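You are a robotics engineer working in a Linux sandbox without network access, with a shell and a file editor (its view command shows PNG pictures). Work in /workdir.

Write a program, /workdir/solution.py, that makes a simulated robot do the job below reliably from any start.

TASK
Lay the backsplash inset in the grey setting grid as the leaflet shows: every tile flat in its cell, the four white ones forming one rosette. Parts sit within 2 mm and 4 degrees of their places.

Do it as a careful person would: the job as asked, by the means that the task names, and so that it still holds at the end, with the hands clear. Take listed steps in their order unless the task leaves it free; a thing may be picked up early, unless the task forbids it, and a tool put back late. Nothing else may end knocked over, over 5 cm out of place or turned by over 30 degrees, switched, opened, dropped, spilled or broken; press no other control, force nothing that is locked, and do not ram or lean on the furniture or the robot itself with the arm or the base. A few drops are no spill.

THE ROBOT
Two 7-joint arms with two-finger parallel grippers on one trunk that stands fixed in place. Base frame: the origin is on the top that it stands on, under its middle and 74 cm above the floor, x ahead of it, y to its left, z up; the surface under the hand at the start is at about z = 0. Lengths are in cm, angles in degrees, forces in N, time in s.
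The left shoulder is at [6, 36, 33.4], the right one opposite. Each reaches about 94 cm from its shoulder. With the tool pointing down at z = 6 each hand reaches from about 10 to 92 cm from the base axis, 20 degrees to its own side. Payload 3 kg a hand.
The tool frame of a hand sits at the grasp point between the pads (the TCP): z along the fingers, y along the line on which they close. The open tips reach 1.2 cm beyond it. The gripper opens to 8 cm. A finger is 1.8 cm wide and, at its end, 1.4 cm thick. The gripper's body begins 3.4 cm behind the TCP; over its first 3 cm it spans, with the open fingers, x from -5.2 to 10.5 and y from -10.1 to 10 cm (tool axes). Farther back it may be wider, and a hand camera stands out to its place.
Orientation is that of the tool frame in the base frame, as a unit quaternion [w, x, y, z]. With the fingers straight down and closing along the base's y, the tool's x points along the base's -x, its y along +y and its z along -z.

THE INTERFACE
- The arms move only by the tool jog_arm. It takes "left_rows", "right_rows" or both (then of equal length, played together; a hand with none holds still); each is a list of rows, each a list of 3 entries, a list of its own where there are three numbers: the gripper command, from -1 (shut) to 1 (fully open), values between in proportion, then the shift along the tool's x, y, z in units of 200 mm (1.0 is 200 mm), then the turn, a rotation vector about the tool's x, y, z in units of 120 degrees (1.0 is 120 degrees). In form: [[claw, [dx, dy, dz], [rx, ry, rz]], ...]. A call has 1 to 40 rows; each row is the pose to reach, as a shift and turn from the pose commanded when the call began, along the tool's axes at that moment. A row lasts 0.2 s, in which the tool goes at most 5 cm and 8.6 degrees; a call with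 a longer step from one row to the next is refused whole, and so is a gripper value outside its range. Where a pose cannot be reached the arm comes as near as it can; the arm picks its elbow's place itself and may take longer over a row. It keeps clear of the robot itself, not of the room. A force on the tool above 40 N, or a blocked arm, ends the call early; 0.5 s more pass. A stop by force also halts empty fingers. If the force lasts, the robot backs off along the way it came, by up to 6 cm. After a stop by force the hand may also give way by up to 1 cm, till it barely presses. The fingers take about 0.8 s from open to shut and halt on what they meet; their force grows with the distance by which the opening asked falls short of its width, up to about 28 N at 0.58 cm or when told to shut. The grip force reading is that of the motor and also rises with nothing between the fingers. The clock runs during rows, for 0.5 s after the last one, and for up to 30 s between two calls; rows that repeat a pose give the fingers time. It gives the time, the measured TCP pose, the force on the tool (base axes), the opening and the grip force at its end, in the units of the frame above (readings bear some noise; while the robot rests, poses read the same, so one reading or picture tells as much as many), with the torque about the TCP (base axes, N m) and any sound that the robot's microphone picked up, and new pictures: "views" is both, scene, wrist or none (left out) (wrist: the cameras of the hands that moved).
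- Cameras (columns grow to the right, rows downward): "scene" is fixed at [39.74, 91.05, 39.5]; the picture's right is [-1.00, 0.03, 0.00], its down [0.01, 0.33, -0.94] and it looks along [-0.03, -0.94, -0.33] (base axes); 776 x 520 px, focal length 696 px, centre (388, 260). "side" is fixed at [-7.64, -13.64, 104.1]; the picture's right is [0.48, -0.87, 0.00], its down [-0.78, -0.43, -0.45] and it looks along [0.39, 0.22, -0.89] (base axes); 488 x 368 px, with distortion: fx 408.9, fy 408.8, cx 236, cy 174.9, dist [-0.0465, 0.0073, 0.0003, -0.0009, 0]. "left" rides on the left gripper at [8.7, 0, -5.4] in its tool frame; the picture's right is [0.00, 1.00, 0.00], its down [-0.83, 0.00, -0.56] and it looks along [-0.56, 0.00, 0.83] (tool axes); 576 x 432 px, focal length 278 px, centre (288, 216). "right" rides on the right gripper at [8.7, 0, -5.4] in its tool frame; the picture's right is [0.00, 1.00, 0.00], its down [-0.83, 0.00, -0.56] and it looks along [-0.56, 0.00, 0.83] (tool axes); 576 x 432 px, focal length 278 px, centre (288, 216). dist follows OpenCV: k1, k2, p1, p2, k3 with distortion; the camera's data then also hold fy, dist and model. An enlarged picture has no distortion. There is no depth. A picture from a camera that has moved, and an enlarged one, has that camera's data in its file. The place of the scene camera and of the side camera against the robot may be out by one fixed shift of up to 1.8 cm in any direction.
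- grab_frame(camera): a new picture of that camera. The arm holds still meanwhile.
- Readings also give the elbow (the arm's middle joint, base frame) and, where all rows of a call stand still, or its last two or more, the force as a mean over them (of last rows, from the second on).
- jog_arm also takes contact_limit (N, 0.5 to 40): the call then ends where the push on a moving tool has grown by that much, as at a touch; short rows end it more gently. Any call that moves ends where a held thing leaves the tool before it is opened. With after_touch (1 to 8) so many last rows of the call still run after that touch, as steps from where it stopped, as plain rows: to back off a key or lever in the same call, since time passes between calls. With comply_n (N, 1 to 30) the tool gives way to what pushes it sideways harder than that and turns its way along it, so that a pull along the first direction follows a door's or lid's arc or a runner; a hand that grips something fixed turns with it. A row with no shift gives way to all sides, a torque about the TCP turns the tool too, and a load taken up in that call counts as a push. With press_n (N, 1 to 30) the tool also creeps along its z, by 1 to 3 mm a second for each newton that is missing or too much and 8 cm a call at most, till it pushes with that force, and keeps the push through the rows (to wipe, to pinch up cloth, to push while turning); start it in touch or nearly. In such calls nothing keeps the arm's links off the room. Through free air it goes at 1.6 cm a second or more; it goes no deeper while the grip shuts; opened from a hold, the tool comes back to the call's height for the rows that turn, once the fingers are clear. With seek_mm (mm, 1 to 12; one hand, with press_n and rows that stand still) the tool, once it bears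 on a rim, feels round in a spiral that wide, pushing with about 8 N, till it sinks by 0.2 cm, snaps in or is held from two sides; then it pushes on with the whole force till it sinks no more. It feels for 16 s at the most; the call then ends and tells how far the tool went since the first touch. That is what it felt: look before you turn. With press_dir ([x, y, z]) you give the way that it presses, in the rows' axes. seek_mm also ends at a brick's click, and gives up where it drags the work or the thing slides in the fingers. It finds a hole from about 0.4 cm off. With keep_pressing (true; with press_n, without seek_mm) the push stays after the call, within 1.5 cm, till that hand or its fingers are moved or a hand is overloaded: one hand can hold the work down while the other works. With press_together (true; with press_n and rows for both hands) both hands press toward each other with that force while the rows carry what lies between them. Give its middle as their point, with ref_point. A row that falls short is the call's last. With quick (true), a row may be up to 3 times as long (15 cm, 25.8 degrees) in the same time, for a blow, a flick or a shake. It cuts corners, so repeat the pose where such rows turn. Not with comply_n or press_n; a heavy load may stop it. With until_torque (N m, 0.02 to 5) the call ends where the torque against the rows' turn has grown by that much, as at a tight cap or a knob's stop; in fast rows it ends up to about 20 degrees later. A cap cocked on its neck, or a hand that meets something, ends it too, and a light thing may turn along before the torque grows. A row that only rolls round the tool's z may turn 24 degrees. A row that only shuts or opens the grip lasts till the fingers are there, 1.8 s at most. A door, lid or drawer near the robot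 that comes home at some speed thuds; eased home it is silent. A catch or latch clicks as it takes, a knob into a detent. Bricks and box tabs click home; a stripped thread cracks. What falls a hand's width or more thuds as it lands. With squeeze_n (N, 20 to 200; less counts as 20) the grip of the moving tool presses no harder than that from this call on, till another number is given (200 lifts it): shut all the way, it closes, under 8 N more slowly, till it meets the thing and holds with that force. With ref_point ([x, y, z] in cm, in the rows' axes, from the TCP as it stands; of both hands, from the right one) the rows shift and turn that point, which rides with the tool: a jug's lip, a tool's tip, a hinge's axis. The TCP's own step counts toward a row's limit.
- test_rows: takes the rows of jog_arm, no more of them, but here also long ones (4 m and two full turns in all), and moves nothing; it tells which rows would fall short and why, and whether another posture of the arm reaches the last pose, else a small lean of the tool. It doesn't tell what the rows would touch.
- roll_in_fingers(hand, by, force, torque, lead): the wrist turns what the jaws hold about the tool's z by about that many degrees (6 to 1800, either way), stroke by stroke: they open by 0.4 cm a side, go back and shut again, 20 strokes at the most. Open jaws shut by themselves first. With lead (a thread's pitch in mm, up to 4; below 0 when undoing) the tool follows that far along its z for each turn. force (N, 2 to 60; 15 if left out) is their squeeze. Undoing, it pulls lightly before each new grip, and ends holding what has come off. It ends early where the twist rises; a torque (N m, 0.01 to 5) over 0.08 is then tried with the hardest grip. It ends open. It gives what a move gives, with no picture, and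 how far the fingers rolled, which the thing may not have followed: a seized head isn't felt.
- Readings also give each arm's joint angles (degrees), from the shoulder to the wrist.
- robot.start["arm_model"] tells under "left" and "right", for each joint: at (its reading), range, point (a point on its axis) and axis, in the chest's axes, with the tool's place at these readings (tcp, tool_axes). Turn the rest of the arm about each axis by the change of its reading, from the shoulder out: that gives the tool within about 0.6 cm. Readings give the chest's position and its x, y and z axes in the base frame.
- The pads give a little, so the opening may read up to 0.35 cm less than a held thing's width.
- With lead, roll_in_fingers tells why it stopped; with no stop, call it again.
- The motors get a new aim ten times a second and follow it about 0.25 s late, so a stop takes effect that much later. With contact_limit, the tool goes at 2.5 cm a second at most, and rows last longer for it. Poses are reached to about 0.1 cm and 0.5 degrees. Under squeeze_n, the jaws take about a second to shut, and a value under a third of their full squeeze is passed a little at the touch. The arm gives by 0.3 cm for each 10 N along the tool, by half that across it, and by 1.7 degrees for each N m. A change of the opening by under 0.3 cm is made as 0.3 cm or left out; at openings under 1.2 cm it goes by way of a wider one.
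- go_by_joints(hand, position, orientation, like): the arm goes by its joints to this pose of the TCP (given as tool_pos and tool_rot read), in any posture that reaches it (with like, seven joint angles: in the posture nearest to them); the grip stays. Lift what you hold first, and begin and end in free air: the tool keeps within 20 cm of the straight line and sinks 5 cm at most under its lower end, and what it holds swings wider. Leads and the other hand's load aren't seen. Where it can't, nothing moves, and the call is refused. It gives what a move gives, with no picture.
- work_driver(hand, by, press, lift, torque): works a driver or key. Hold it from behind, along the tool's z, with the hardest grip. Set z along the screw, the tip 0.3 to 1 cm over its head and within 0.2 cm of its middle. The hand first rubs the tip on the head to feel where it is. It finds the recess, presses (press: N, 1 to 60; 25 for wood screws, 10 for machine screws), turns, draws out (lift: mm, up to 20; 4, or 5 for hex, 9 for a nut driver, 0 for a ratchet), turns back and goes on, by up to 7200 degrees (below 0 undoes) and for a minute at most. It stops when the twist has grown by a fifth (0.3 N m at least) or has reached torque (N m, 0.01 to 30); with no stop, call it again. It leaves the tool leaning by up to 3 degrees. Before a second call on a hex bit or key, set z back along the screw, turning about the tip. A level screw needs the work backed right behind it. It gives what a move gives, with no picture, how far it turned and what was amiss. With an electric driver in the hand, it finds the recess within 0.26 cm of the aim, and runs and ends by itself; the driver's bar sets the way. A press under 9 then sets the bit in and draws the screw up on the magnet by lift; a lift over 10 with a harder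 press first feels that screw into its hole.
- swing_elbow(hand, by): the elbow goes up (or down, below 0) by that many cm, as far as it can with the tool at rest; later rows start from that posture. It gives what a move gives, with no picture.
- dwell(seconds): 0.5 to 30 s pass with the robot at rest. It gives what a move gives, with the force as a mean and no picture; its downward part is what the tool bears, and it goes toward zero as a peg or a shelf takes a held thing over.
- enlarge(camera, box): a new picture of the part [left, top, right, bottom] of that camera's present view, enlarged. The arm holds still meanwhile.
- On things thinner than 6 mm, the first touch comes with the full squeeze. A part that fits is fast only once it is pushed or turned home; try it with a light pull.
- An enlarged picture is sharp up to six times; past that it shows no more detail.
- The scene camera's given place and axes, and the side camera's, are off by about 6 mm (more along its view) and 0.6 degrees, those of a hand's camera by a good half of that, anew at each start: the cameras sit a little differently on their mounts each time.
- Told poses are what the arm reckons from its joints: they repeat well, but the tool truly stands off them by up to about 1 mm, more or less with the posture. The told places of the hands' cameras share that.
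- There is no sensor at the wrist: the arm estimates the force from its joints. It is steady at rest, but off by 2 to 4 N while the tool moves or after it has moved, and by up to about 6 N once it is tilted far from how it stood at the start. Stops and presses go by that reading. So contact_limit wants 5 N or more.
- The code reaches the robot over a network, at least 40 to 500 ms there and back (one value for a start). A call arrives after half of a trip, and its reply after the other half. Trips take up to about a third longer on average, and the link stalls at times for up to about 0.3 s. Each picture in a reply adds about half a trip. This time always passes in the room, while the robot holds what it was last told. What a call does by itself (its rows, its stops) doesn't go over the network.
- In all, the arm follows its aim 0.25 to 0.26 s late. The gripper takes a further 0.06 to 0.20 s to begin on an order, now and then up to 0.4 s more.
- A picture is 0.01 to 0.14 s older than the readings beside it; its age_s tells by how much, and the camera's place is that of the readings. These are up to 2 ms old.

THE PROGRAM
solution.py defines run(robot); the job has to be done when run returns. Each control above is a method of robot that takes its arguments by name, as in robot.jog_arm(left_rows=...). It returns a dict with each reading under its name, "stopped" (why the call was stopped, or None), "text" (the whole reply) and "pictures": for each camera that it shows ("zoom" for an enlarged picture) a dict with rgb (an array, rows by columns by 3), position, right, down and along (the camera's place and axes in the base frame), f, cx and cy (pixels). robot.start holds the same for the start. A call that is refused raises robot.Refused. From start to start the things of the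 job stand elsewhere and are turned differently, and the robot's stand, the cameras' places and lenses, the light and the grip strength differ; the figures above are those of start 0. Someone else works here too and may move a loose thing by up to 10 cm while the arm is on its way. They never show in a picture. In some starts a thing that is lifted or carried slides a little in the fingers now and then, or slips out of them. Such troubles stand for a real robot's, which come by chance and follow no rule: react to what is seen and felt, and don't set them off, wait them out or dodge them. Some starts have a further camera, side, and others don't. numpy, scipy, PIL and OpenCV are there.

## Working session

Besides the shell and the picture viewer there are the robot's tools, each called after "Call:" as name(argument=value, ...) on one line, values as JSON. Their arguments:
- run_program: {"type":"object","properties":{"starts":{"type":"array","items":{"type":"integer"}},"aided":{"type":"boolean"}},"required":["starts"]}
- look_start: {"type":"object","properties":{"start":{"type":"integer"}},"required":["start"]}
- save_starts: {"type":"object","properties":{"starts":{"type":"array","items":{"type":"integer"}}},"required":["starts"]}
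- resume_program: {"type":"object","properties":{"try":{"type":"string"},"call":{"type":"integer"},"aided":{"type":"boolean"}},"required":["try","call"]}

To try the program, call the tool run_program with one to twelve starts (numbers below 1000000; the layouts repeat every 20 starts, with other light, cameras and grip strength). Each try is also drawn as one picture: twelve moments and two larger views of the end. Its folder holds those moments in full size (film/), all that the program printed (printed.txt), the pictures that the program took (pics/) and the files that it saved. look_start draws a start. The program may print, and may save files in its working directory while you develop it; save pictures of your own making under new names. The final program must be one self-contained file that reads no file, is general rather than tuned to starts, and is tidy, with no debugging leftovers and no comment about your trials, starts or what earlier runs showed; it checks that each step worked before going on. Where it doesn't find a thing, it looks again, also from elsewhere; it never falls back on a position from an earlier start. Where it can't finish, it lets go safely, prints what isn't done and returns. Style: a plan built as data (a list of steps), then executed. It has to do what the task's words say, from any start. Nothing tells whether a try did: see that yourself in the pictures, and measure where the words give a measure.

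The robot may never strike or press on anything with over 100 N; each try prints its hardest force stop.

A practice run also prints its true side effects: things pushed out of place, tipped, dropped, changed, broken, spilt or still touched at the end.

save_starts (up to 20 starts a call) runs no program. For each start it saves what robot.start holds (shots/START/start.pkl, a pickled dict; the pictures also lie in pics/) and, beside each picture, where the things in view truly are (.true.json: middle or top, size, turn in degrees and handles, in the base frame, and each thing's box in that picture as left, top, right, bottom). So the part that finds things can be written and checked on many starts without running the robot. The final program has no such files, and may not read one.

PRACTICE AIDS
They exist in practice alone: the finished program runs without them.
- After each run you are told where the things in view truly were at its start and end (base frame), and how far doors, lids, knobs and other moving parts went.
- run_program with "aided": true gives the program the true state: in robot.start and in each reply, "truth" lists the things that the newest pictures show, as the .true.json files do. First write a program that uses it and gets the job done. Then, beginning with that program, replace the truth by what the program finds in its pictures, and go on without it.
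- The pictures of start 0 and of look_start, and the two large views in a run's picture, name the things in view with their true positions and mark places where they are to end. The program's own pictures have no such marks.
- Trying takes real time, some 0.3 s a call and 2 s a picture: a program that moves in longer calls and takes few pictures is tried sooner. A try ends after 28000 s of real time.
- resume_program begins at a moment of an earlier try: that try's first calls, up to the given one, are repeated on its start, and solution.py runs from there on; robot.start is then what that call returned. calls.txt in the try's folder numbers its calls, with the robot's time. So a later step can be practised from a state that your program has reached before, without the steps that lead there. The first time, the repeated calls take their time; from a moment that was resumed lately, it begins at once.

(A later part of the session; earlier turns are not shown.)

```bash
cd /workdir && cat src/c_parts.py src/d_leaflet.py
```

```text
# ---------------------------------------------------------------- the parts

# How far a first guess at a pose may be off, in shifts and turns.
FLAT = (0.5, 0.5, 0.01, 0.01, 0.01, 8)
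ASKEW = (0.7, 0.7, 0.4, 7, 7, 8)


@dataclass(eq=False)
class Part:
    """A part that has toppled is rolled by 90 (its glaze faces the frame's y) or 180; its frame stays upright."""
    kind: str
    frame: np.ndarray
    laid: bool = False
    rolled: int = 0

    @property
    def size(self):
        length, width, height = SIZE[self.kind]
        return (length, height, width) if self.rolled == 90 else (length, width, height)

    @property
    def astray(self):
        """Whether a loose part lies in any other way than face up on the bare table."""
        return not self.laid and (self.frame[2, 3] > 0.3 or self.rolled > 0)

    def at(self, frame):
        return replace(self, frame=frame)

    def points(self, step=None):
        return apply(self.frame, block_points(self.size, step))


def arc(radius, start=0, end=90, count=13):
    return np.array([radius * direction(angle)[:2] for angle in np.linspace(start, end, count)])


def rosette_print():
    """Outlines of the blue ring and petals on a white tile; the rosette's heart is at -x, -y."""
    petal = np.array([(1.06, 0), (2.29, 0.48), (3.42, 0), (2.29, -0.48)])
    blue = [np.vstack([arc(4.19), arc(3.62)[::-1]])] + [petal @ turn("z", a)[:2, :2].T for a in (15, 45, 75)]
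    return [shape - 2.24 for shape in blue]


def sections(kind):
    """The glazed body seen along x and along y: corners (across, z), each with its edge's half length."""
    length, width, height = SIZE[kind]
    if kind == "trim":
        profile = np.vstack([arc(0.7, 0, 180) + (0, 0.9), [(-0.7, 0.05), (0.7, 0.05)]])
        ends = [(side * (length / 2 - inset), z, half) for side in (1, -1)
                for inset, z, half in ((0, 0.05, 0.5), (0, 0.9, 0.0), (0.0, height, 0.1))]
        return np.c_[profile, np.full(len(profile), length / 2 - 0.3)], np.array(ends)
    corner = arc(EDGE_RADIUS, count=5)
    return [np.array([(side * (across / 2 - EDGE_RADIUS + a), z, along / 2 - 0.25) for side in (1, -1)
                      for a, z in [(a, height - EDGE_RADIUS + b) for a, b in corner] + [(EDGE_RADIUS, FOOT)]])
            for across, along in ((width, length), (length, width))]


def block_outline(size, eye):
    """The edges that bound a plain block: those at which just one of the two faces is turned to the eye."""
    half, middle = np.array(size) / 2, np.array([0, 0, size[2] / 2])
    edges = [np.insert(signs, along, 0) for along in range(3) for signs in itertools.product((1, -1), repeat=2)]
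    return [[middle + signs * half + way * (signs == 0) * (half - 0.15) for way in (-1, 1)]
            for signs in edges if np.sum(signs * (eye - middle) > half) == 1]


def glaze_outline(kind, eye):
    """The lines that bound the part's glaze, as seen from this point of its own frame."""
    lines = []
    for along, section in enumerate(sections(kind)):
        rays = section[:, :2] - (eye[1 - along], eye[2])
        angles = wrap(np.degrees(np.arctan2(rays[:, 1], rays[:, 0])) - heading(rays.mean(0)))
        for across, z, half in section[[angles.argmin(), angles.argmax()]]:
            if half > 0 and (kind != "rosette" or z > 0.6):
                lines.append([np.insert([across, z], along, end) for end in (-half, half)])
    if kind == "rosette":
        for shape in rosette_print():
            corners = np.c_[shape, np.ones(len(shape))]
            lines += [(0.85 * a + 0.15 * b, 0.15 * a + 0.85 * b) for a, b in zip(corners, np.roll(corners, -1, 0))]
    return lines


@dataclass
class Marks:
    points: np.ndarray
    lengthwise: np.ndarray
    pixels: np.ndarray
    normals: np.ndarray
    found: np.ndarray


def edge_marks(view, part, reach, lowest=0.0):
    """Points of the part's outline that are in view, with the edge that the picture has near each."""
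    kind, frame, eye = part.kind, part.frame, apply(inverse(part.frame), view.eye)
    lines = block_outline(part.size, eye) if part.rolled else glaze_outline(kind, eye)
    points, ways = along_lines(lines, 0.2, 8 if kind == "trim" else 1)
    lengthwise = np.abs(ways[:, 0]) > 0.7
    placed, ways = apply(frame, points), ways @ frame[:3, :3].T
    inward = np.cross(apply(frame, (0, 0, 0.7)) - placed, ways)
    ways *= np.sign((inward * (placed - view.eye)).sum(1, keepdims=True))
    scale = view.f / np.linalg.norm(placed - view.eye, axis=1, keepdims=True)
    limit = np.maximum(reach * scale, 1.6)
    offsets = np.arange(-limit.max() - 4, limit.max() + 6, 0.25)
    pixels, normal, colours = cross_profiles(view, placed, ways, offsets)
    slope = ndimage.gaussian_filter1d(colours, 3, axis=1, order=1) * 7.5 / (colours.mean(1, keepdims=True) + 12)
    edge = np.linalg.norm(slope - 0.7 * slope.mean(2, keepdims=True), axis=2)
    merit = edge * (edge == ndimage.maximum_filter1d(edge, 5, axis=1))
    if kind != "rosette":
        span = int(np.clip(0.15 * np.median(scale), 2, 10) * 4)
        further = np.roll(ndimage.maximum_filter1d(merit, span, axis=1), -span // 2 - 1, 1)
        gleam = (points[:, 2:] > 0.6) & (further > np.maximum(0.35 * merit, 0.08))
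        glaze = np.roll(ndimage.uniform_filter1d(glaze_likeness(kind, colours), 8, axis=1), -12, 1)
        merit = merit * np.where(gleam, 0.3, 1) * (1 - 0.8 * glaze)
    at, height = peak(edge, (merit * np.exp(-(offsets / limit) ** 4)).argmax(1))
    offset = np.interp(at, np.arange(len(offsets)), offsets)[:, None]
    shown = np.all([view.shows(pixels + k * normal * np.minimum(limit + 1, 3)) for k in (-1, 0, 1)], 0)
    shown &= points[:, 2] >= lowest
    return Marks(*(column[shown] for column in (points, lengthwise, pixels + normal * offset, normal, height > 0.05)))


def fit_part(part, views, spread, reaches=(0.45, 0.25, 0.12), lowest=0.0):
    """The part's pose that fits the pictures best, and the share of its outline that they bear out.

    The spread tells how far each shift and turn may be off.  Edges under the lowest height are left out.
    """
    def misses(x):
        moved = frame @ nudge(x)
        return np.concatenate([((view.project(apply(moved, mark.points)) - mark.pixels) * mark.normals).sum(1) / scale
                               for view, mark, scale in zip(views, marks, scales)])

    frame, views = part.frame, [view for view in views if view.shows(view.project(part.points(1.5))).any()]
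    if not views:
        return frame, 0.0
    scales = [view.scale(frame[:3, 3]) for view in views]
    x = np.zeros(6)
    for reach in reaches:
        marks = [edge_marks(view, part.at(frame @ nudge(x)), reach, lowest) for view in views]
        x = robust_fit(lambda x: misses(x)[np.concatenate([mark.found for mark in marks])], x, 0, spread, reach / 4)
    slack = np.concatenate([np.full(len(mark.found), max(1 / scale, 0.06)) for mark, scale in zip(marks, scales)])
    good = np.concatenate([mark.found for mark in marks]) & (np.abs(misses(x)) < slack)
    lengthwise = np.concatenate([mark.lengthwise for mark in marks])
    shares = [good[group].mean() for group in (lengthwise, ~lengthwise) if group.sum() > 5]
    return frame @ nudge(x), min(shares, default=0.0)


def glaze_likeness(kind, colour):
    """How much each colour looks like this kind's glaze, from 0 to 1; for a rosette, like its print."""
    def ramp(value, none, full):
        return np.clip((value - none) / (full - none), 0, 1)

    red, green, blue = np.moveaxis(np.log(colour + 8), -1, 0)
    coolness = blue - red
    greenness = green - red - 0.465 * coolness
    if kind == "rosette":
        return ndimage.gaussian_filter(red, 6) - red
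    if kind == "blue":
        return ramp(coolness, -0.15, 0.15) * ramp(greenness, 0.03, -0.03)
    if kind == "yellow":
        return ramp(greenness, 0.08, 0.2) * ramp(coolness, -0.3, -0.5) * ramp(green - red, 0.08, 0.02)
    if kind == "red":
        return ramp(greenness, -0.06, -0.16) * ramp(coolness, -0.1, -0.3)
    return ramp(greenness, 0.03, 0.1) * ramp(coolness, -0.5, -0.35) * ramp(green, np.log(170), np.log(120))


def print_stamp(chart, yaw):
    reach = round(3.2 / chart.step)
    fine = np.zeros((8 * (2 * reach + 1),) * 2, np.uint8)
    for shape in rosette_print():
        corners = (shape @ turn("z", yaw)[:2, :2].T / chart.step + reach + 0.5) * 8 - 0.5
        cv2.fillPoly(fine, [np.round(corners[:, ::-1]).astype(np.int32)], 255)
    return cv2.resize(fine, None, fx=1 / 8, fy=1 / 8, interpolation=cv2.INTER_AREA).astype(np.float32) / 255


def match(part, chart, likeness, paleness):
    """How well a part that lies and is turned like this one would explain the colours at each place."""
    def total(image, kernel):
        return cv2.filter2D(image, -1, kernel, borderType=cv2.BORDER_REPLICATE)

    def patch(along, across, middle=(0, 0)):
        return chart.stamp(along, across, yaw, np.hypot(length, width) / 2 + 0.9, middle)

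    def contrast(image, face, rim, share=1.0):
        return total(image, face / face.sum() - share * rim / rim.sum())

    (length, width, _), yaw = part.size, yaw_of(part.frame)
    face = patch(length, width)
    if part.rolled == 180:
        sides = [patch(length + 0.6, width, (way, 0)) - face for way in (0.3, -0.3)]
        sides += [patch(length, width + 0.6, (0, way)) - face for way in (0.3, -0.3)]
        steps = [contrast(paleness, face, side) for side in sides]
        return np.minimum(np.mean(steps, 0) + np.min(steps, 0), 0.7 + 0.2 * np.mean(steps, 0))
    if part.rolled == 90:
        glaze, foot = patch(length, width - FOOT, (0, FOOT / 2)), patch(length, FOOT, (0, (FOOT - width) / 2))
        rim = patch(length + 1.2, width + 0.9)
        return contrast(likeness, glaze, rim - glaze, 0.6) + 0.3 * np.minimum(contrast(paleness, foot, rim - foot), 0.6)
    if part.kind == "rosette":
        face, ink = chart.stamp(4.5, 4.5, yaw, 3.2), print_stamp(chart, yaw)
        pattern = ink - face * ink.sum() / face.sum()
        spread = total(likeness ** 2, face) - total(likeness, face) ** 2 / face.sum()
        return total(likeness, pattern) / np.sqrt(np.maximum(spread, 0.005 * face.sum()) * (pattern ** 2).sum())
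    return contrast(likeness, face, patch(length + 1.2, width + 1.2) - face, 0.5)


def spot_parts(model, views, centre, half, known):
    """Parts that lie as the model does and at its height, apart from the known ones; each with a score."""
    chart = Chart(centre, half, 0.18)
    z, (length, width, height) = model.frame[2, 3], model.size
    top = z + (1.1 if model.kind == "trim" else height)
    likeness, paleness, count = 0, 0, 0
    for view in views:
        colour, shown = chart.render(view, top)
        weight = shown * (1 - 0.7 * chart.hidden(view, top, [part.points() for part in known]))
        pale = np.clip(colour.min(2), 0, 255).astype(np.uint8)
        likeness += weight * glaze_likeness(model.kind, colour)
        paleness += weight * np.log((pale + 8.0) / (cv2.medianBlur(pale, 61) + 8.0))
        count += shown
    likeness, paleness = ((image / np.maximum(count, 1)).astype(np.float32) for image in (likeness, paleness))
    period = {0: PERIOD[model.kind], 90: 360, 180: 180}[model.rolled]
    turned = [model.at(flat_pose(0, 0, z, yaw)) for yaw in np.arange(0, period, 2.5 if model.kind == "trim" else 7.5)]
    scores = np.stack([match(part, chart, likeness, paleness) for part in turned])
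    best, found = scores.max(0), []
    if model.astray:
        best[ndimage.minimum_filter(count, 9) < 2] = 0
    while best.max() > (0.45 if model.kind == "rosette" else 0.3) and len(found) < 8:
        at = np.unravel_index(best.argmax(), best.shape)
        frame = shifted(turned[scores[:, at[0], at[1]].argmax()].frame, (*chart.xy[at], 0))
        found.append((best[at], model.at(frame)))
        local = np.abs((chart.xy - chart.xy[at]) @ frame[:2, :2])
        best[np.all(local < (0.8 * length, 0.75 * width), -1)] = 0
    return found

# ---------------------------------------------------------------- the leaflet's stand

def paperness(colour):
    red, green, blue = np.moveaxis(np.log(colour + 8), -1, 0)
    return green + 1.5 * np.minimum(green - red, -0.12)


def spot_leaflet(views):
    """The pose of the middle of the leaflet's lower edge, x pointing away from the robot; or None."""
    chart = Chart((56, 0), np.array((16, 50)), 0.2)
    renders = [chart.render(view, 0) for view in views]
    count = sum(shown.astype(int) for _, shown in renders)
    paper = sum(paperness(colour) * shown for colour, shown in renders) / np.maximum(count, 1)
    paper = np.where(count > 0, paper, np.median(paper[count > 0])).astype(np.float32)
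    span = np.arange(-130, 131) * chart.step
    best = (0.15, None)
    for yaw in np.arange(-20, 20.1, 0.5):
        ahead, aside = np.moveaxis(np.stack(np.meshgrid(span[70:-70], span, indexing="ij"), -1) @ turn("z", yaw)[:2, :2], -1, 0)
        beyond = np.abs(aside) - LEAFLET_WIDTH / 2
        inside = (beyond < 0) & (ahead > 0) & (ahead < 1)
        outside = ((beyond < 0) & (ahead < 0) & (ahead > -1)) | ((beyond > 0) & (beyond < 3) & (ahead > 0) & (ahead < 1))
        score = cv2.filter2D(paper, -1, inside / inside.sum() - outside / outside.sum())
        score[chart.xy[..., 0] < 46.5] = 0
        at = np.unravel_index(score.argmax(), score.shape)
        if score[at] > best[0]:
            best = (score[at], flat_pose(*chart.xy[at], 0, yaw) @ pose((-0.5, 0, 0)))
    return best[1]
```

```bash
cd /workdir && cat src/e_arm.py src/f_table.py
```

```text
# ---------------------------------------------------------------- one arm

class Trouble(Exception):
    """A step that did not work as planned."""


def wrist_twist(hand, tool):
    """How far this pose turns the wrist from the middle of its range."""
    middle = heading(tool[:2, 3] - BASE[hand]) - 45 * SIDE[hand]
    return wrap(tool_yaw(tool) - middle)


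def between(hand, start, end, step):
    """Poses on the straight way from start to end, turning the way round that the wrist allows."""
    swing = wrap(heading(end[:2, 3] - BASE[hand]) - heading(start[:2, 3] - BASE[hand]))
    spin = wrist_twist(hand, end) - wrist_twist(hand, start) + swing
    if abs(wrap(spin)) < 20:
        spin = wrap(spin)
    lean = Rotation.from_matrix(start[:3, :3].T @ turn("z", -spin) @ end[:3, :3]).as_rotvec()
    shift = end[:3, 3] - start[:3, 3]
    angle = abs(spin) + np.degrees(np.linalg.norm(lean))
    count = int(np.ceil(max(np.linalg.norm(shift) / step - 1e-6, angle / min(2.5 * step + 1, 8), 1)))
    return [pose(start[:3, 3] + shift * k, turn("z", spin * k) @ start[:3, :3] @ Rotation.from_rotvec(lean * k).as_matrix())
            for k in np.arange(1, count + 1) / count]


class Arm:
    """One arm with its gripper and camera."""

    def __init__(self, robot, hand):
        self.robot, self.hand = robot, hand
        self.reading = robot.start
        self.aim = self.tool
        self.grip = 8.0
        self.mount = np.zeros(6)
        self.grid = None

    def read(self, name):
        return self.reading[f"{self.hand}_{name}"]

    @property
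    def tool(self):
        return pose(self.read("tool_pos"), Rotation.from_quat(np.roll(self.read("tool_rot"), -1)).as_matrix())

    def path(self, goals, step=4.0):
        goals = [self.aim] + list(goals)
        return [p for start, end in zip(goals, goals[1:]) for p in between(self.hand, start, end, step)]

    def rows(self, poses):
        rows, last = [], np.zeros(3)
        for move in [inverse(self.aim) @ p for p in poses]:
            short = Rotation.from_matrix(move[:3, :3]).as_rotvec(degrees=True)
            long = short * (1 - 360 / max(np.linalg.norm(short), 1e-9))
            last = long if np.linalg.norm(last) > 90 and long @ last > 0 else short
            rows.append([self.grip / 4 - 1, (move[:3, 3] / 20).tolist(), (last / 120).tolist()])
        return {f"{self.hand}_rows": rows}

    def reaches(self, goals):
        """Whether the arm can follow the straight ways through these poses."""
        poses = self.path(goals)
        keep = np.unique(np.round(np.linspace(len(poses) - 1, 0, 40)).astype(int))
        try:
            return "fall short" not in self.robot.test_rows(**self.rows([poses[i] for i in keep]))["text"]
        except self.robot.Refused:
            return False

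    def play(self, poses, **options):
        """Send the poses as rows.  Returns why the arm stopped early, if it did."""
        for first in range(0, len(poses), 40):
            chunk = poses[first:first + 40]
            self.reading = self.robot.jog_arm(**self.rows(chunk), **options)
            if self.reading["stopped"]:
                self.aim = pose(self.tool[:3, 3], min([self.aim] + chunk, key=lambda p: np.linalg.norm(
                    p[:3, 3] - self.tool[:3, 3]) + 0.1 * angle_between(p, self.tool))[:3, :3])
                return self.reading["stopped"]
            self.aim = chunk[-1]
        return None

    def move(self, *goals, step=4.0):
        """Go through free air, and make sure that the tool has arrived."""
        for _ in range(2):
            stopped = self.play(self.path(goals, step))
            if stopped:
                raise Trouble(f"the {self.hand} arm stopped: {stopped}")
            if np.linalg.norm(self.tool[:3, 3] - self.aim[:3, 3]) < 0.22 and angle_between(self.tool, self.aim) < 0.8:
                return
            self.aim, goals = self.tool, goals[-1:]
        raise Trouble(f"the {self.hand} arm fell short of its aim")

    def feel(self, goal, limit=7, step=0.3):
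        """Creep toward the goal.  Returns whether the tool met something on the way."""
        start, way = self.aim[:3, 3], goal[:3, 3] - self.aim[:3, 3]
        stopped = self.play(self.path([goal], step), contact_limit=limit)
        if stopped and "line" in stopped:
            self.aim[:3, 3] = start + way * ((self.aim[:3, 3] - start) @ way) / max(way @ way, 1e-6)
        return bool(stopped)

    def settle(self, goal, step=0.2):
        """Creep on to the goal, making up for what the arm missed its last aim by."""
        miss = self.tool[:3, 3] - self.aim[:3, 3]
        twist = wrap(tool_yaw(self.tool) - tool_yaw(self.aim))
        return self.feel(pose(goal[:3, 3] - miss, turn("z", -twist) @ goal[:3, :3]), step=step)

    def drag(self, goal, force=6):
        """Slide level toward the goal while pressing down lightly, and lift off."""
        self.play([self.aim] * 2 + self.path([raised(goal, self.aim[2, 3])], 0.12) + [raised(goal, self.aim[2, 3])] * 3,
                  press_n=force)
        self.aim = raised(self.aim, self.tool[2, 3])
        self.play(self.path([shifted(self.aim, (0, 0, 1.5))], 1))
        self.aim = raised(self.aim, self.tool[2, 3])

    def set_grip(self, opening):
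        self.grip = opening
        self.play([self.aim] * 3)

    def look(self):
        self.play([self.aim], views="wrist")
        return View(self.reading["pictures"][self.hand], self.tool[:3, 3], self.read("opening"), self.mount)

# ---------------------------------------------------------------- what stands on the table

# Heights near which a part may come to lie: on the table, on its way up the frame, on laid tiles.
LEVELS = (0, 1.2, 2.4)


@lru_cache(maxsize=None)
def finger_points(opening):
    return np.concatenate([box_points(low, high, 0.5) for low, high in finger_boxes(opening)])


BODY_POINTS = np.concatenate([box_points(low, high, 1.7) for low, high in (
    ((-2.2, -10.1, -6), (2.2, 10.1, -3.4)), ((-3.1, -10, -10.4), (3.1, 10, -6)),
    ((-5.3, -1.7, -8.5), (-2.7, 1.7, -5)), ((7.5, -2.2, -7), (9.4, 2.2, -3.4)),
    ((9.4, -2.2, -8), (10.6, 2.2, -4.9)), ((-4.5, -4.5, -22), (4.5, 4.5, -18)))])


def box_gap(points, frame, low, high):
    local = (points - frame[:3, 3]) @ frame[:3, :3]
    return np.linalg.norm(np.maximum(np.maximum(low - local, local - high), 0), axis=1).min(initial=99)


def part_gap(points, part):
    length, width, height = part.size
    return box_gap(points, part.frame, np.array([-length / 2, -width / 2, 0]), np.array([length / 2, width / 2, height]))


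def covers(frame, size, points):
    """Which points lie over or under a rectangle of this size."""
    local = (points[:, :2] - frame[:2, 3]) @ turn("z", yaw_of(frame))[:2, :2]
    return np.all(2 * np.abs(local) < size, 1)


def arm_span(hand, tool):
    """The distance from the shoulder to the wrist."""
    flange = tool[:3, 3] - 21 * tool[:3, 2] - np.r_[BASE[hand], SHOULDER_Z]
    outward = flange - tool[:3, 2] * (flange @ tool[:3, 2])
    return np.linalg.norm(flange - 8.8 * outward / np.linalg.norm(outward))


def within_reach(hand, tool, slack=0.0):
    return 23.5 - slack < arm_span(hand, tool) < 70 + slack and abs(wrist_twist(hand, tool)) < 152 + 3 * slack


def strain(hand, tool):
    """A cost for poses near the end of the arm's reach or of the wrist's range."""
    return 0.4 * max(abs(arm_span(hand, tool) - 48) - 18, 0) + (abs(wrist_twist(hand, tool)) / 125) ** 4


class Table:
    """The grid, the leaflet and the parts as last seen, and how much room they leave."""

    def __init__(self):
        self.grid = self.leaflet = None
        self.parts = []

    def loose(self, kind=None):
        return [part for part in self.parts if not part.laid and kind in (None, part.kind)]

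    def missing(self, kind):
        return 4 - sum(part.kind == kind for part in self.parts)

    @property
    def strays(self):
        """The parts that have gone astray, the uppermost first."""
        return sorted((part for part in self.parts if part.astray), key=lambda part: -part.frame[2, 3])

    @property
    def complete(self):
        return not any(map(self.missing, SIZE))

    def filled(self, cell):
        return any(part.laid and apart(part.frame, cell) < 1 for part in self.parts)

    def update(self, views, centre, half, strays=False):
        """Find the loose parts in this patch of the table anew, and if asked also those that have gone astray."""
        def in_sight(points):
            return np.all(np.abs(points[:, :2] - centre) < half) and np.any(
                [view.shows(view.project(points)) for view in views], 0).all()

        def still_there(part):
            frame, share = fit_part(part, views, FLAT)
            if share > 0.5 and apart(frame, part.frame) < 0.4:
                part.frame = frame
                return True
            return False

        def accept(least):
            for merit, part in sorted(sightings, key=lambda sighting: -sighting[0]):
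                if merit > least and self.missing(part.kind) and self.has_room(part) and (
                        not part.astray or in_sight(part.points(1.5))):
                    self.parts.append(part)

        self.parts = [part for part in self.parts if part.laid or not in_sight(part.points(1.5))
                      or not part.astray and still_there(part)]
        sightings = [sighting for kind in SIZE if self.missing(kind)
                     for sighting in self.face_up(kind, views, centre, half, LEVELS if strays else LEVELS[:1])]
        if strays:
            accept(1.4)
            sightings += [sighting for kind in SIZE if self.missing(kind) and kind != "trim"
                          for sighting in self.toppled(kind, views, centre, half)]
        accept(1.0 if strays else 0.7)

    def face_up(self, kind, views, centre, half, levels):
        """What the pictures show that may be a part of this kind lying face up: merit and part."""
        known, sure = [part for part in self.parts if part.kind == kind], []
        for level in levels:
            for score, rough in spot_parts(Part(kind, pose((0, 0, level))), views, centre, half, known):
                if any(apart(rough.frame, frame) < 1.2 for frame in sure):
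                    continue
                if level == 0:
                    frame, share = fit_part(rough, views, FLAT)
                    if share > 0.3:
                        yield score + share + 0.15, Part(kind, frame)
                    if share > 0.8:
                        sure.append(frame)
                        continue
                for guess in (rough.frame, self.resting(rough)) if len(levels) > 1 and score > 0.53 else ():
                    frame, share = fit_part(rough.at(guess), views, ASKEW, (0.8, 0.5, 0.25, 0.12))
                    part = Part(kind, frame)
                    if share > 0.45 and part.astray:
                        afloat = self.low_gap(part.points(0.5)) > 0.5
                        yield score + share - 0.4 * afloat, part

    def toppled(self, kind, views, centre, half):
        """What the pictures show that may be a tile of this kind on its edge or face down: merit and part."""
        for rolled, level in itertools.product((90, 180), (0, FLOOR_Z, RIB_Z)):
            model = Part(kind, pose((0, 0, level)), rolled=rolled)
            for score, rough in spot_parts(model, views, centre, half, self.parts):
                if (level > 0) == (self.heights(rough.frame[None, :3, 3])[0] > 0):
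                    frame, share = fit_part(rough, views, ASKEW if level else FLAT, (0.3, 0.2, 0.12))
                    yield score + share - 0.25, rough.at(frame)

    def has_room(self, new):
        """Whether a part can really be where it seems to be."""
        length, width, height = new.size
        core = apply(new.frame, block_points((length - 0.6, width - 0.6, 0), 0.5) + (0, 0, 0.7 * height))
        twins = [part for part in self.parts if part.kind == new.kind
                 and covers(part.frame, np.add(part.size[:2], 0.6), core).mean() > 0.85
                 and abs(wrap(yaw_of(part.frame) - yaw_of(new.frame), PERIOD[new.kind])) < 12]
        return not twins and self.gap(core) > 0 and self.borders(core) > -4

    def heights(self, points):
        """How high the things under these points reach."""
        tops = [FRAME_Z * covers(self.grid, 2 * FRAME_HALF, points), RIB_Z * covers(self.grid, 2 * RIBS[2], points)]
        tops += [(part.frame[2, 3] + part.size[2]) * covers(part.frame, part.size[:2], points) for part in self.parts]
        return np.max(tops, 0)

    def resting(self, part):
        """The pose in which a part would come to rest if it were let down where it is."""
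        foot = block_points((*part.size[:2], 0), 0.4)
        ground = self.heights(apply(part.frame, foot))
        along, across, z = linprog((0, 0, 1), -(foot + (0, 0, 1)), -ground, bounds=[(-0.5, 0.5)] * 2 + [(0, None)]).x
        return raised(part.frame, z) @ nudge((0, 0, 0, *np.degrees(np.arctan([across, -along])), 0))

    def borders(self, points):
        """How far these points lie inside the part of the table that belongs to this job."""
        return min(TABLE_EDGE - 1 - points[:, 1].max(), points[:, 1].min() - NEXT_JOB[0][1], points[:, 0].min() - 4)

    def scenery_gap(self, points):
        """Room to the leaflet and to the next job's things, less a margin."""
        x, y, z = points.T
        ahead, aside, _ = apply(inverse(self.leaflet), points).T
        slope = np.radians(LEAFLET_SLOPE)
        leaflet = np.max([z * np.cos(slope) - ahead * np.sin(slope), np.abs(aside) - LEAFLET_WIDTH / 2, z - 28], 0)
        next_job = [np.max([y - right, near - x, z - top], 0).min() for near, right, top in NEXT_JOB]
        return min(leaflet.min() - 0.4, *next_job)

    def low_gap(self, points, ignore=()):
        """Room to the grid and to the parts."""
        points = points[points[:, 2] < 6]
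        if not len(points):
            return 3.0
        gaps = [box_gap(points, self.grid, np.array([-half, -half, 0]), np.array([half, half, top]))
                for half, top in ((FRAME_HALF, FRAME_Z), (RIBS[2] + 0.2, RIB_Z))]
        middle = points[:, :2].mean(0)
        spread = np.linalg.norm(points[:, :2] - middle, axis=1).max() + 3
        gaps += [part_gap(points, part) for part in self.parts if part not in ignore
                 and np.linalg.norm(part.frame[:2, 3] - middle) < spread + part.size[0]]
        return min(*gaps, 3.0)

    def gap(self, points, ignore=()):
        """Room round a part at these points."""
        feet = [(np.linalg.norm((points[:, :2] - base) / BASE_FOOT, axis=1).min() - 1) * BASE_FOOT[0]
                for base in BASE.values()]
        post = np.linalg.norm(points[:, :2], axis=1).min() - POST_RADIUS
        return min(*feet, post, self.scenery_gap(points), self.low_gap(points, ignore))

    def hand_gap(self, tool, opening, ignore=()):
        """Room round the hand, which has to keep further off the robot's own feet."""
        body, fingers = apply(tool, BODY_POINTS), apply(tool, finger_points(round(opening, 1)))
        points = np.concatenate([body, fingers])
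        feet = [np.linalg.norm(points[:, :2] - base, axis=1).min() - BASE_KEEP_OFF for base in BASE.values()]
        room = min(*feet, np.linalg.norm(points[:, :2], axis=1).min() - POST_KEEP_OFF, self.scenery_gap(points))
        if room < 0 or points[:, 2].min() < 0.1:
            return min(room, points[:, 2].min() - 0.1)
        return min(room + 0.2, self.low_gap(fingers, ignore), self.low_gap(body, ignore) - 0.3)
```

```bash
cd /workdir && cat src/g_plan.py
```

```text
# ---------------------------------------------------------------- ways to move a part

@dataclass(eq=False)
class Grasp:
    """A hand on a part; hold is the tool's pose in the part's frame."""
    hand: str
    part: Part
    hold: np.ndarray
    width: float
    opening: float
    cost: float
    seen_well: bool = False

    @property
    def tool(self):
        return self.part.frame @ self.hold

    def fits(self, opening):
        """Whether the fingers read as they should when they hold the part."""
        return abs(opening + 0.12 - self.width) < 0.15

    def above(self, height):
        return self.part.frame @ pose((0, 0, height)) @ self.hold

    @property
    def load(self):
        """Points of the held part in the tool frame."""
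        return apply(inverse(self.hold), block_points(self.part.size, 1.2))


@dataclass
class Push:
    hand: str
    rake: Grasp
    start: np.ndarray
    finish: np.ndarray
    result: np.ndarray


def holds(part, purpose):
    """Ways to hold a part to lay it, to rake with it, to turn it over or to shift it: hold, width and cost."""
    length, width, top = part.size
    for yaw in {"trim": (0, 180)}.get(part.kind, (90, 270) if purpose == "turn" else (0, 90, 180, 270)):
        along, across = (length, width) if yaw % 180 == 0 else (width, length)
        if purpose == "lay":
            ways = [(0, 0, 0.6 if part.kind == "trim" else 0.5)]
        elif purpose == "rake":
            ways = [(-4.8, 0, 0.3), (-4.8, -15, 0.2), (4.8, 0, 0.3), (4.8, 15, 0.2), (4.8, 30, 0.2)]
        elif purpose == "turn" and part.rolled == 180:
            ways = [(-0.3, 48, 0.18)]
        elif purpose == "turn":
            ways = [(0, tilt, top - depth) for tilt in (0, -12) for depth in (1.6, 1.1)]
        else:
            offsets = np.linspace(-1, 1, 2 * int(np.ceil(along / 3)) + 1) * (along / 2 - 0.5)
            ways = [(offset, *rest) for offset in offsets for rest in ((0, 0.4), (-18, 0.22), (18, 0.22))]
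            ways += [(0, 0, height) for height in {0.62, 0.72, max(top - 0.9, 0.62)} if part.astray]
        for offset, tilt, height in ways:
            tips = direction(yaw) * offset + (0, 0, height + 0.92 * abs(np.sin(np.radians(tilt))))
            hold = pose(tips, tool_axes(yaw, tilt)) @ pose((0, 0, -TIP))
            yield hold, across, 5 * abs(offset) / along + abs(tilt) / 10 + 10 * max(height / top - 0.5, 0)


def grasps(table, part, purpose, ignore=()):
    """The grasps that there is room for."""
    for hold, width, cost in holds(part, purpose):
        tool = part.frame @ hold
        hands = [hand for hand in SIDE if within_reach(hand, tool)]
        for spare in (1.3, 0.6) if hands else ():
            gap = table.hand_gap(tool, width + spare, (part, *ignore))
            if gap > 0.14:
                tight = 3 * max(0.7 - gap, 0) + 3 * (spare < 1)
                yield from (Grasp(hand, part, hold, width, width + spare, cost + tight + strain(hand, tool))
                            for hand in hands)
                break


def releases(table, grasp, cell):
    """Where the held part can be let go over its cell, as low as the fingers allow: cost and pose."""
    def fits(drop):
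        return table.hand_gap(shifted(frame @ grasp.hold, (0, 0, drop)), grasp.width + LET_GO, [grasp.part]) > 0.1

    kind, found = grasp.part.kind, []
    for spin, lean in itertools.product(range(0, 360, PERIOD[kind]), range(-12, 13, 3) if kind == "trim" else [0]):
        frame = cell @ pose(rotation=turn("z", spin) @ turn("x", lean))
        low, high = 0.05, 1.3
        if within_reach(grasp.hand, frame @ grasp.hold) and fits(high):
            while high - low > 0.03:
                low, high = (low, (low + high) / 2) if fits((low + high) / 2) else ((low + high) / 2, high)
            cost = 8 * high + 0.7 * abs(lean) + strain(grasp.hand, frame @ grasp.hold)
            found.append((cost, shifted(frame, (0, 0, high))))
    return sorted(found, key=lambda release: release[0])


def can_lay(table, part, cell, ignore=()):
    return any(releases(table, grasp, cell) for grasp in grasps(table, part, "lay", ignore))


def turnovers(table, part, ignore=()):
    """Ways to give a toppled tile a quarter turn: a grasp, and how the tile leans on the table when it is let go."""
    most = 84 if part.kind == "rosette" else 78
    for grasp in grasps(table, part, "turn", ignore):
        for roll in (48,) if part.rolled == 90 else (most, -most):
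            lean = pose(rotation=turn("x", roll))
            corners = apply(lean, block_points(part.size))
            lean = shifted(lean, (0, -corners[:, 1].mean(), -corners[:, 2].min()))
            if apply(lean @ grasp.hold, BODY_POINTS)[:, 2].min() > 0.2:
                yield grasp, lean


def free_spots(table, grasp, lean=np.eye(4)):
    """Poses on the bare table in which the held part can be set down, the nearest to where it lay first."""
    part, near = grasp.part, grasp.part.frame
    spots = [flat_pose(x, y, 0, yaw) for x in range(15, 47, 2) for y in range(-30, 35, 3) for yaw in range(0, 360, 45)]
    spots.sort(key=lambda spot: apart(spot, near) + 0.03 * abs(wrap(yaw_of(spot) - yaw_of(near))))
    for spot in [flat_pose(*near[:2, 3], 0, yaw_of(near))] + spots:
        points, tool = apply(spot @ lean, block_points(part.size, 1.2)), spot @ lean @ grasp.hold
        if within_reach(grasp.hand, tool) and table.borders(points) > 0.5 and table.gap(points, [part]) > 1.2 \
                and table.hand_gap(tool, grasp.width + LET_GO, [part]) > 0.3:
            yield spot @ lean


def blades(rake):
    """Tool poses with which the shut fingers, or a held trim, push along x from the origin; with a cost."""
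    if rake is None:
        for yaw, tilt in itertools.product(range(0, 360, 90), (0, -15, 15)):
            tool = pose(rotation=tool_axes(yaw, tilt))
            points = apply(tool, finger_points(0))
            low = points[points[:, 2] < points[:, 2].min() + 0.9]
            shift = (-low[:, 0].max(), -low[:, 1].mean(), 0.3 - low[:, 2].min())
            yield shifted(tool, shift), 2 * (yaw % 180 > 0) + abs(tilt) / 15
        return
    length, width, _ = SIZE["trim"]
    end_on = pose(rotation=turn("z", 180 * (rake.hold[0, 3] > 0))) @ rake.hold
    for side, pitch, roll, overlap in itertools.product((1, -1), (4, 8), (0, -12, 12), (3.2, 2.2, 1.3)):
        frame = pose(rotation=turn("z", 90 * side) @ turn("y", pitch) @ turn("x", roll))
        tip = apply(frame, (length / 2, 0, 0))
        shift = (-width / 2, side * overlap, 0.25 + width / 2 * abs(np.sin(np.radians(roll)))) - tip
        yield shifted(frame, shift) @ end_on, 0.1 * pitch + 0.15 * abs(roll) - 1.5 * overlap + rake.cost


def slides(table, part):
    """Straight slides that bring a part to where it can be taken: cost, the blade's facing, and the end."""
    points = part.points(1.2)
    others = [other for other in table.loose() if other is not part]
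    room = min(table.gap(points, [part] + others), table.borders(points), 0.6) - 0.1
    for angle, skew in itertools.product(range(0, 360, 10), (0, -20, 20)):
        twist = wrap(angle + skew - yaw_of(part.frame), 90)
        crowding, good = 0, 0
        for length in np.arange(1.0, 18.0) if part.kind != "trim" or abs(twist) < 6 else ():
            moved = points + length * direction(angle)
            if min(table.gap(moved, [part] + others), table.borders(moved)) < room:
                break
            crowding += any(part_gap(moved, other) < 0.2 for other in others if apart(other.frame, part.frame) < 27)
            end = flat_pose(*(part.frame[:3, 3] + length * direction(angle)), yaw_of(part.frame) + twist)
            good = good + 1 if any(grasps(table, part.at(end), "lay", [part])) else 0
            if good == 3:
                yield 0.3 * length + 3 * crowding + abs(twist) / 25 + abs(skew) / 8, angle + skew, end
                break


def pushes(table, part, rakes):
    """Strokes that slide a part to where it can be taken, the best first; a rake of None is the shut fingers."""
    def room(tool):
        if not rake:
            return table.hand_gap(tool, 0, [part])
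        ignore = [part, rake.part]
        return min(table.hand_gap(tool, rake.width, ignore), table.gap(apply(tool, rake.load), ignore))

    ways = list(slides(table, part))
    options = [(cost + extra, rake, blade, facing, end)
               for rake in rakes for blade, extra in blades(rake) for cost, facing, end in ways]
    options.sort(key=lambda option: option[0])
    corners = part.points() - part.frame[:3, 3]
    for margin, (_, rake, blade, facing, end) in itertools.product((0.55, 0.15), options):
        start = flat_pose(*part.frame[:3, 3], facing) @ pose(((corners @ direction(facing)).min() - 0.6, 0, 0)) @ blade
        behind = (block_points(part.size) @ end[:3, :3].T @ direction(facing)).min()
        finish = flat_pose(*end[:3, 3], facing) @ pose((behind, 0, 0)) @ blade
        for hand in [rake.hand] if rake else SIDE:
            if within_reach(hand, start) and within_reach(hand, finish) and all(
                    room(tool) > margin for tool in [start] + between(hand, start, finish, 1.5)):
                yield Push(hand, rake, start, finish, end)


def routes(table, hand, start, goal, opening, grasp):
    """Ways through free air from start to goal, each a list of poses, the lowest and shortest first."""
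    def hover(tool, height):
        lowest = apply(tool, np.concatenate([BODY_POINTS, finger_points(0), load]))[:, 2].min()
        return shifted(tool, (0, 0, max(height - lowest, 0)))

    def clear(tool):
        return within_reach(hand, tool, 2.5) and table.hand_gap(tool, opening, ignore) > 0 and (
            not grasp or table.gap(apply(tool, load), ignore) > 0.1)

    load, ignore = (grasp.load, [grasp.part]) if grasp else (np.zeros((0, 3)), [])
    for height in (CARRY_Z, 10, 20):
        first, last = hover(start, height), hover(goal, height)
        hubs = [hover(pose((*HUB, min(first[2, 3], last[2, 3])), tool[:3, :3]), height) for tool in (first, last)]
        easy = hover(pose(hubs[0][:3, 3], tool_axes()), height)
        for via in ([], hubs[:1], hubs[1:], hubs, [easy]):
            way = [first, *via, last]
            if all(clear(tool) for a, b in zip(way, way[1:]) for tool in between(hand, a, b, 2.5)):
                yield way + [goal]


def eye_pose(eye, yaw, tilt):
    """The tool's pose that puts the camera at this point."""
    return pose(eye, tool_axes(yaw, tilt)) @ pose(-CAMERA_AT)


def viewpoints(hand, now, point, distance, slant):
    """Poses that show a point from this distance, at about this slant from above; the handiest first."""
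    options = []
    for actual, yaw in itertools.product((0, 18, 35, 50), range(0, 360, 30)):
        eye = point + distance * (turn("z", yaw) @ turn("y", -actual))[:, 2]
        tool = eye_pose(eye, yaw, max(19 - actual, 0))
        if within_reach(hand, tool):
            twist = abs(wrist_twist(hand, tool) - wrist_twist(hand, now))
            options.append((abs(actual - slant) / 5 + twist / 60 + strain(hand, tool), tool))
    return [tool for _, tool in sorted(options, key=lambda option: option[0])]
```

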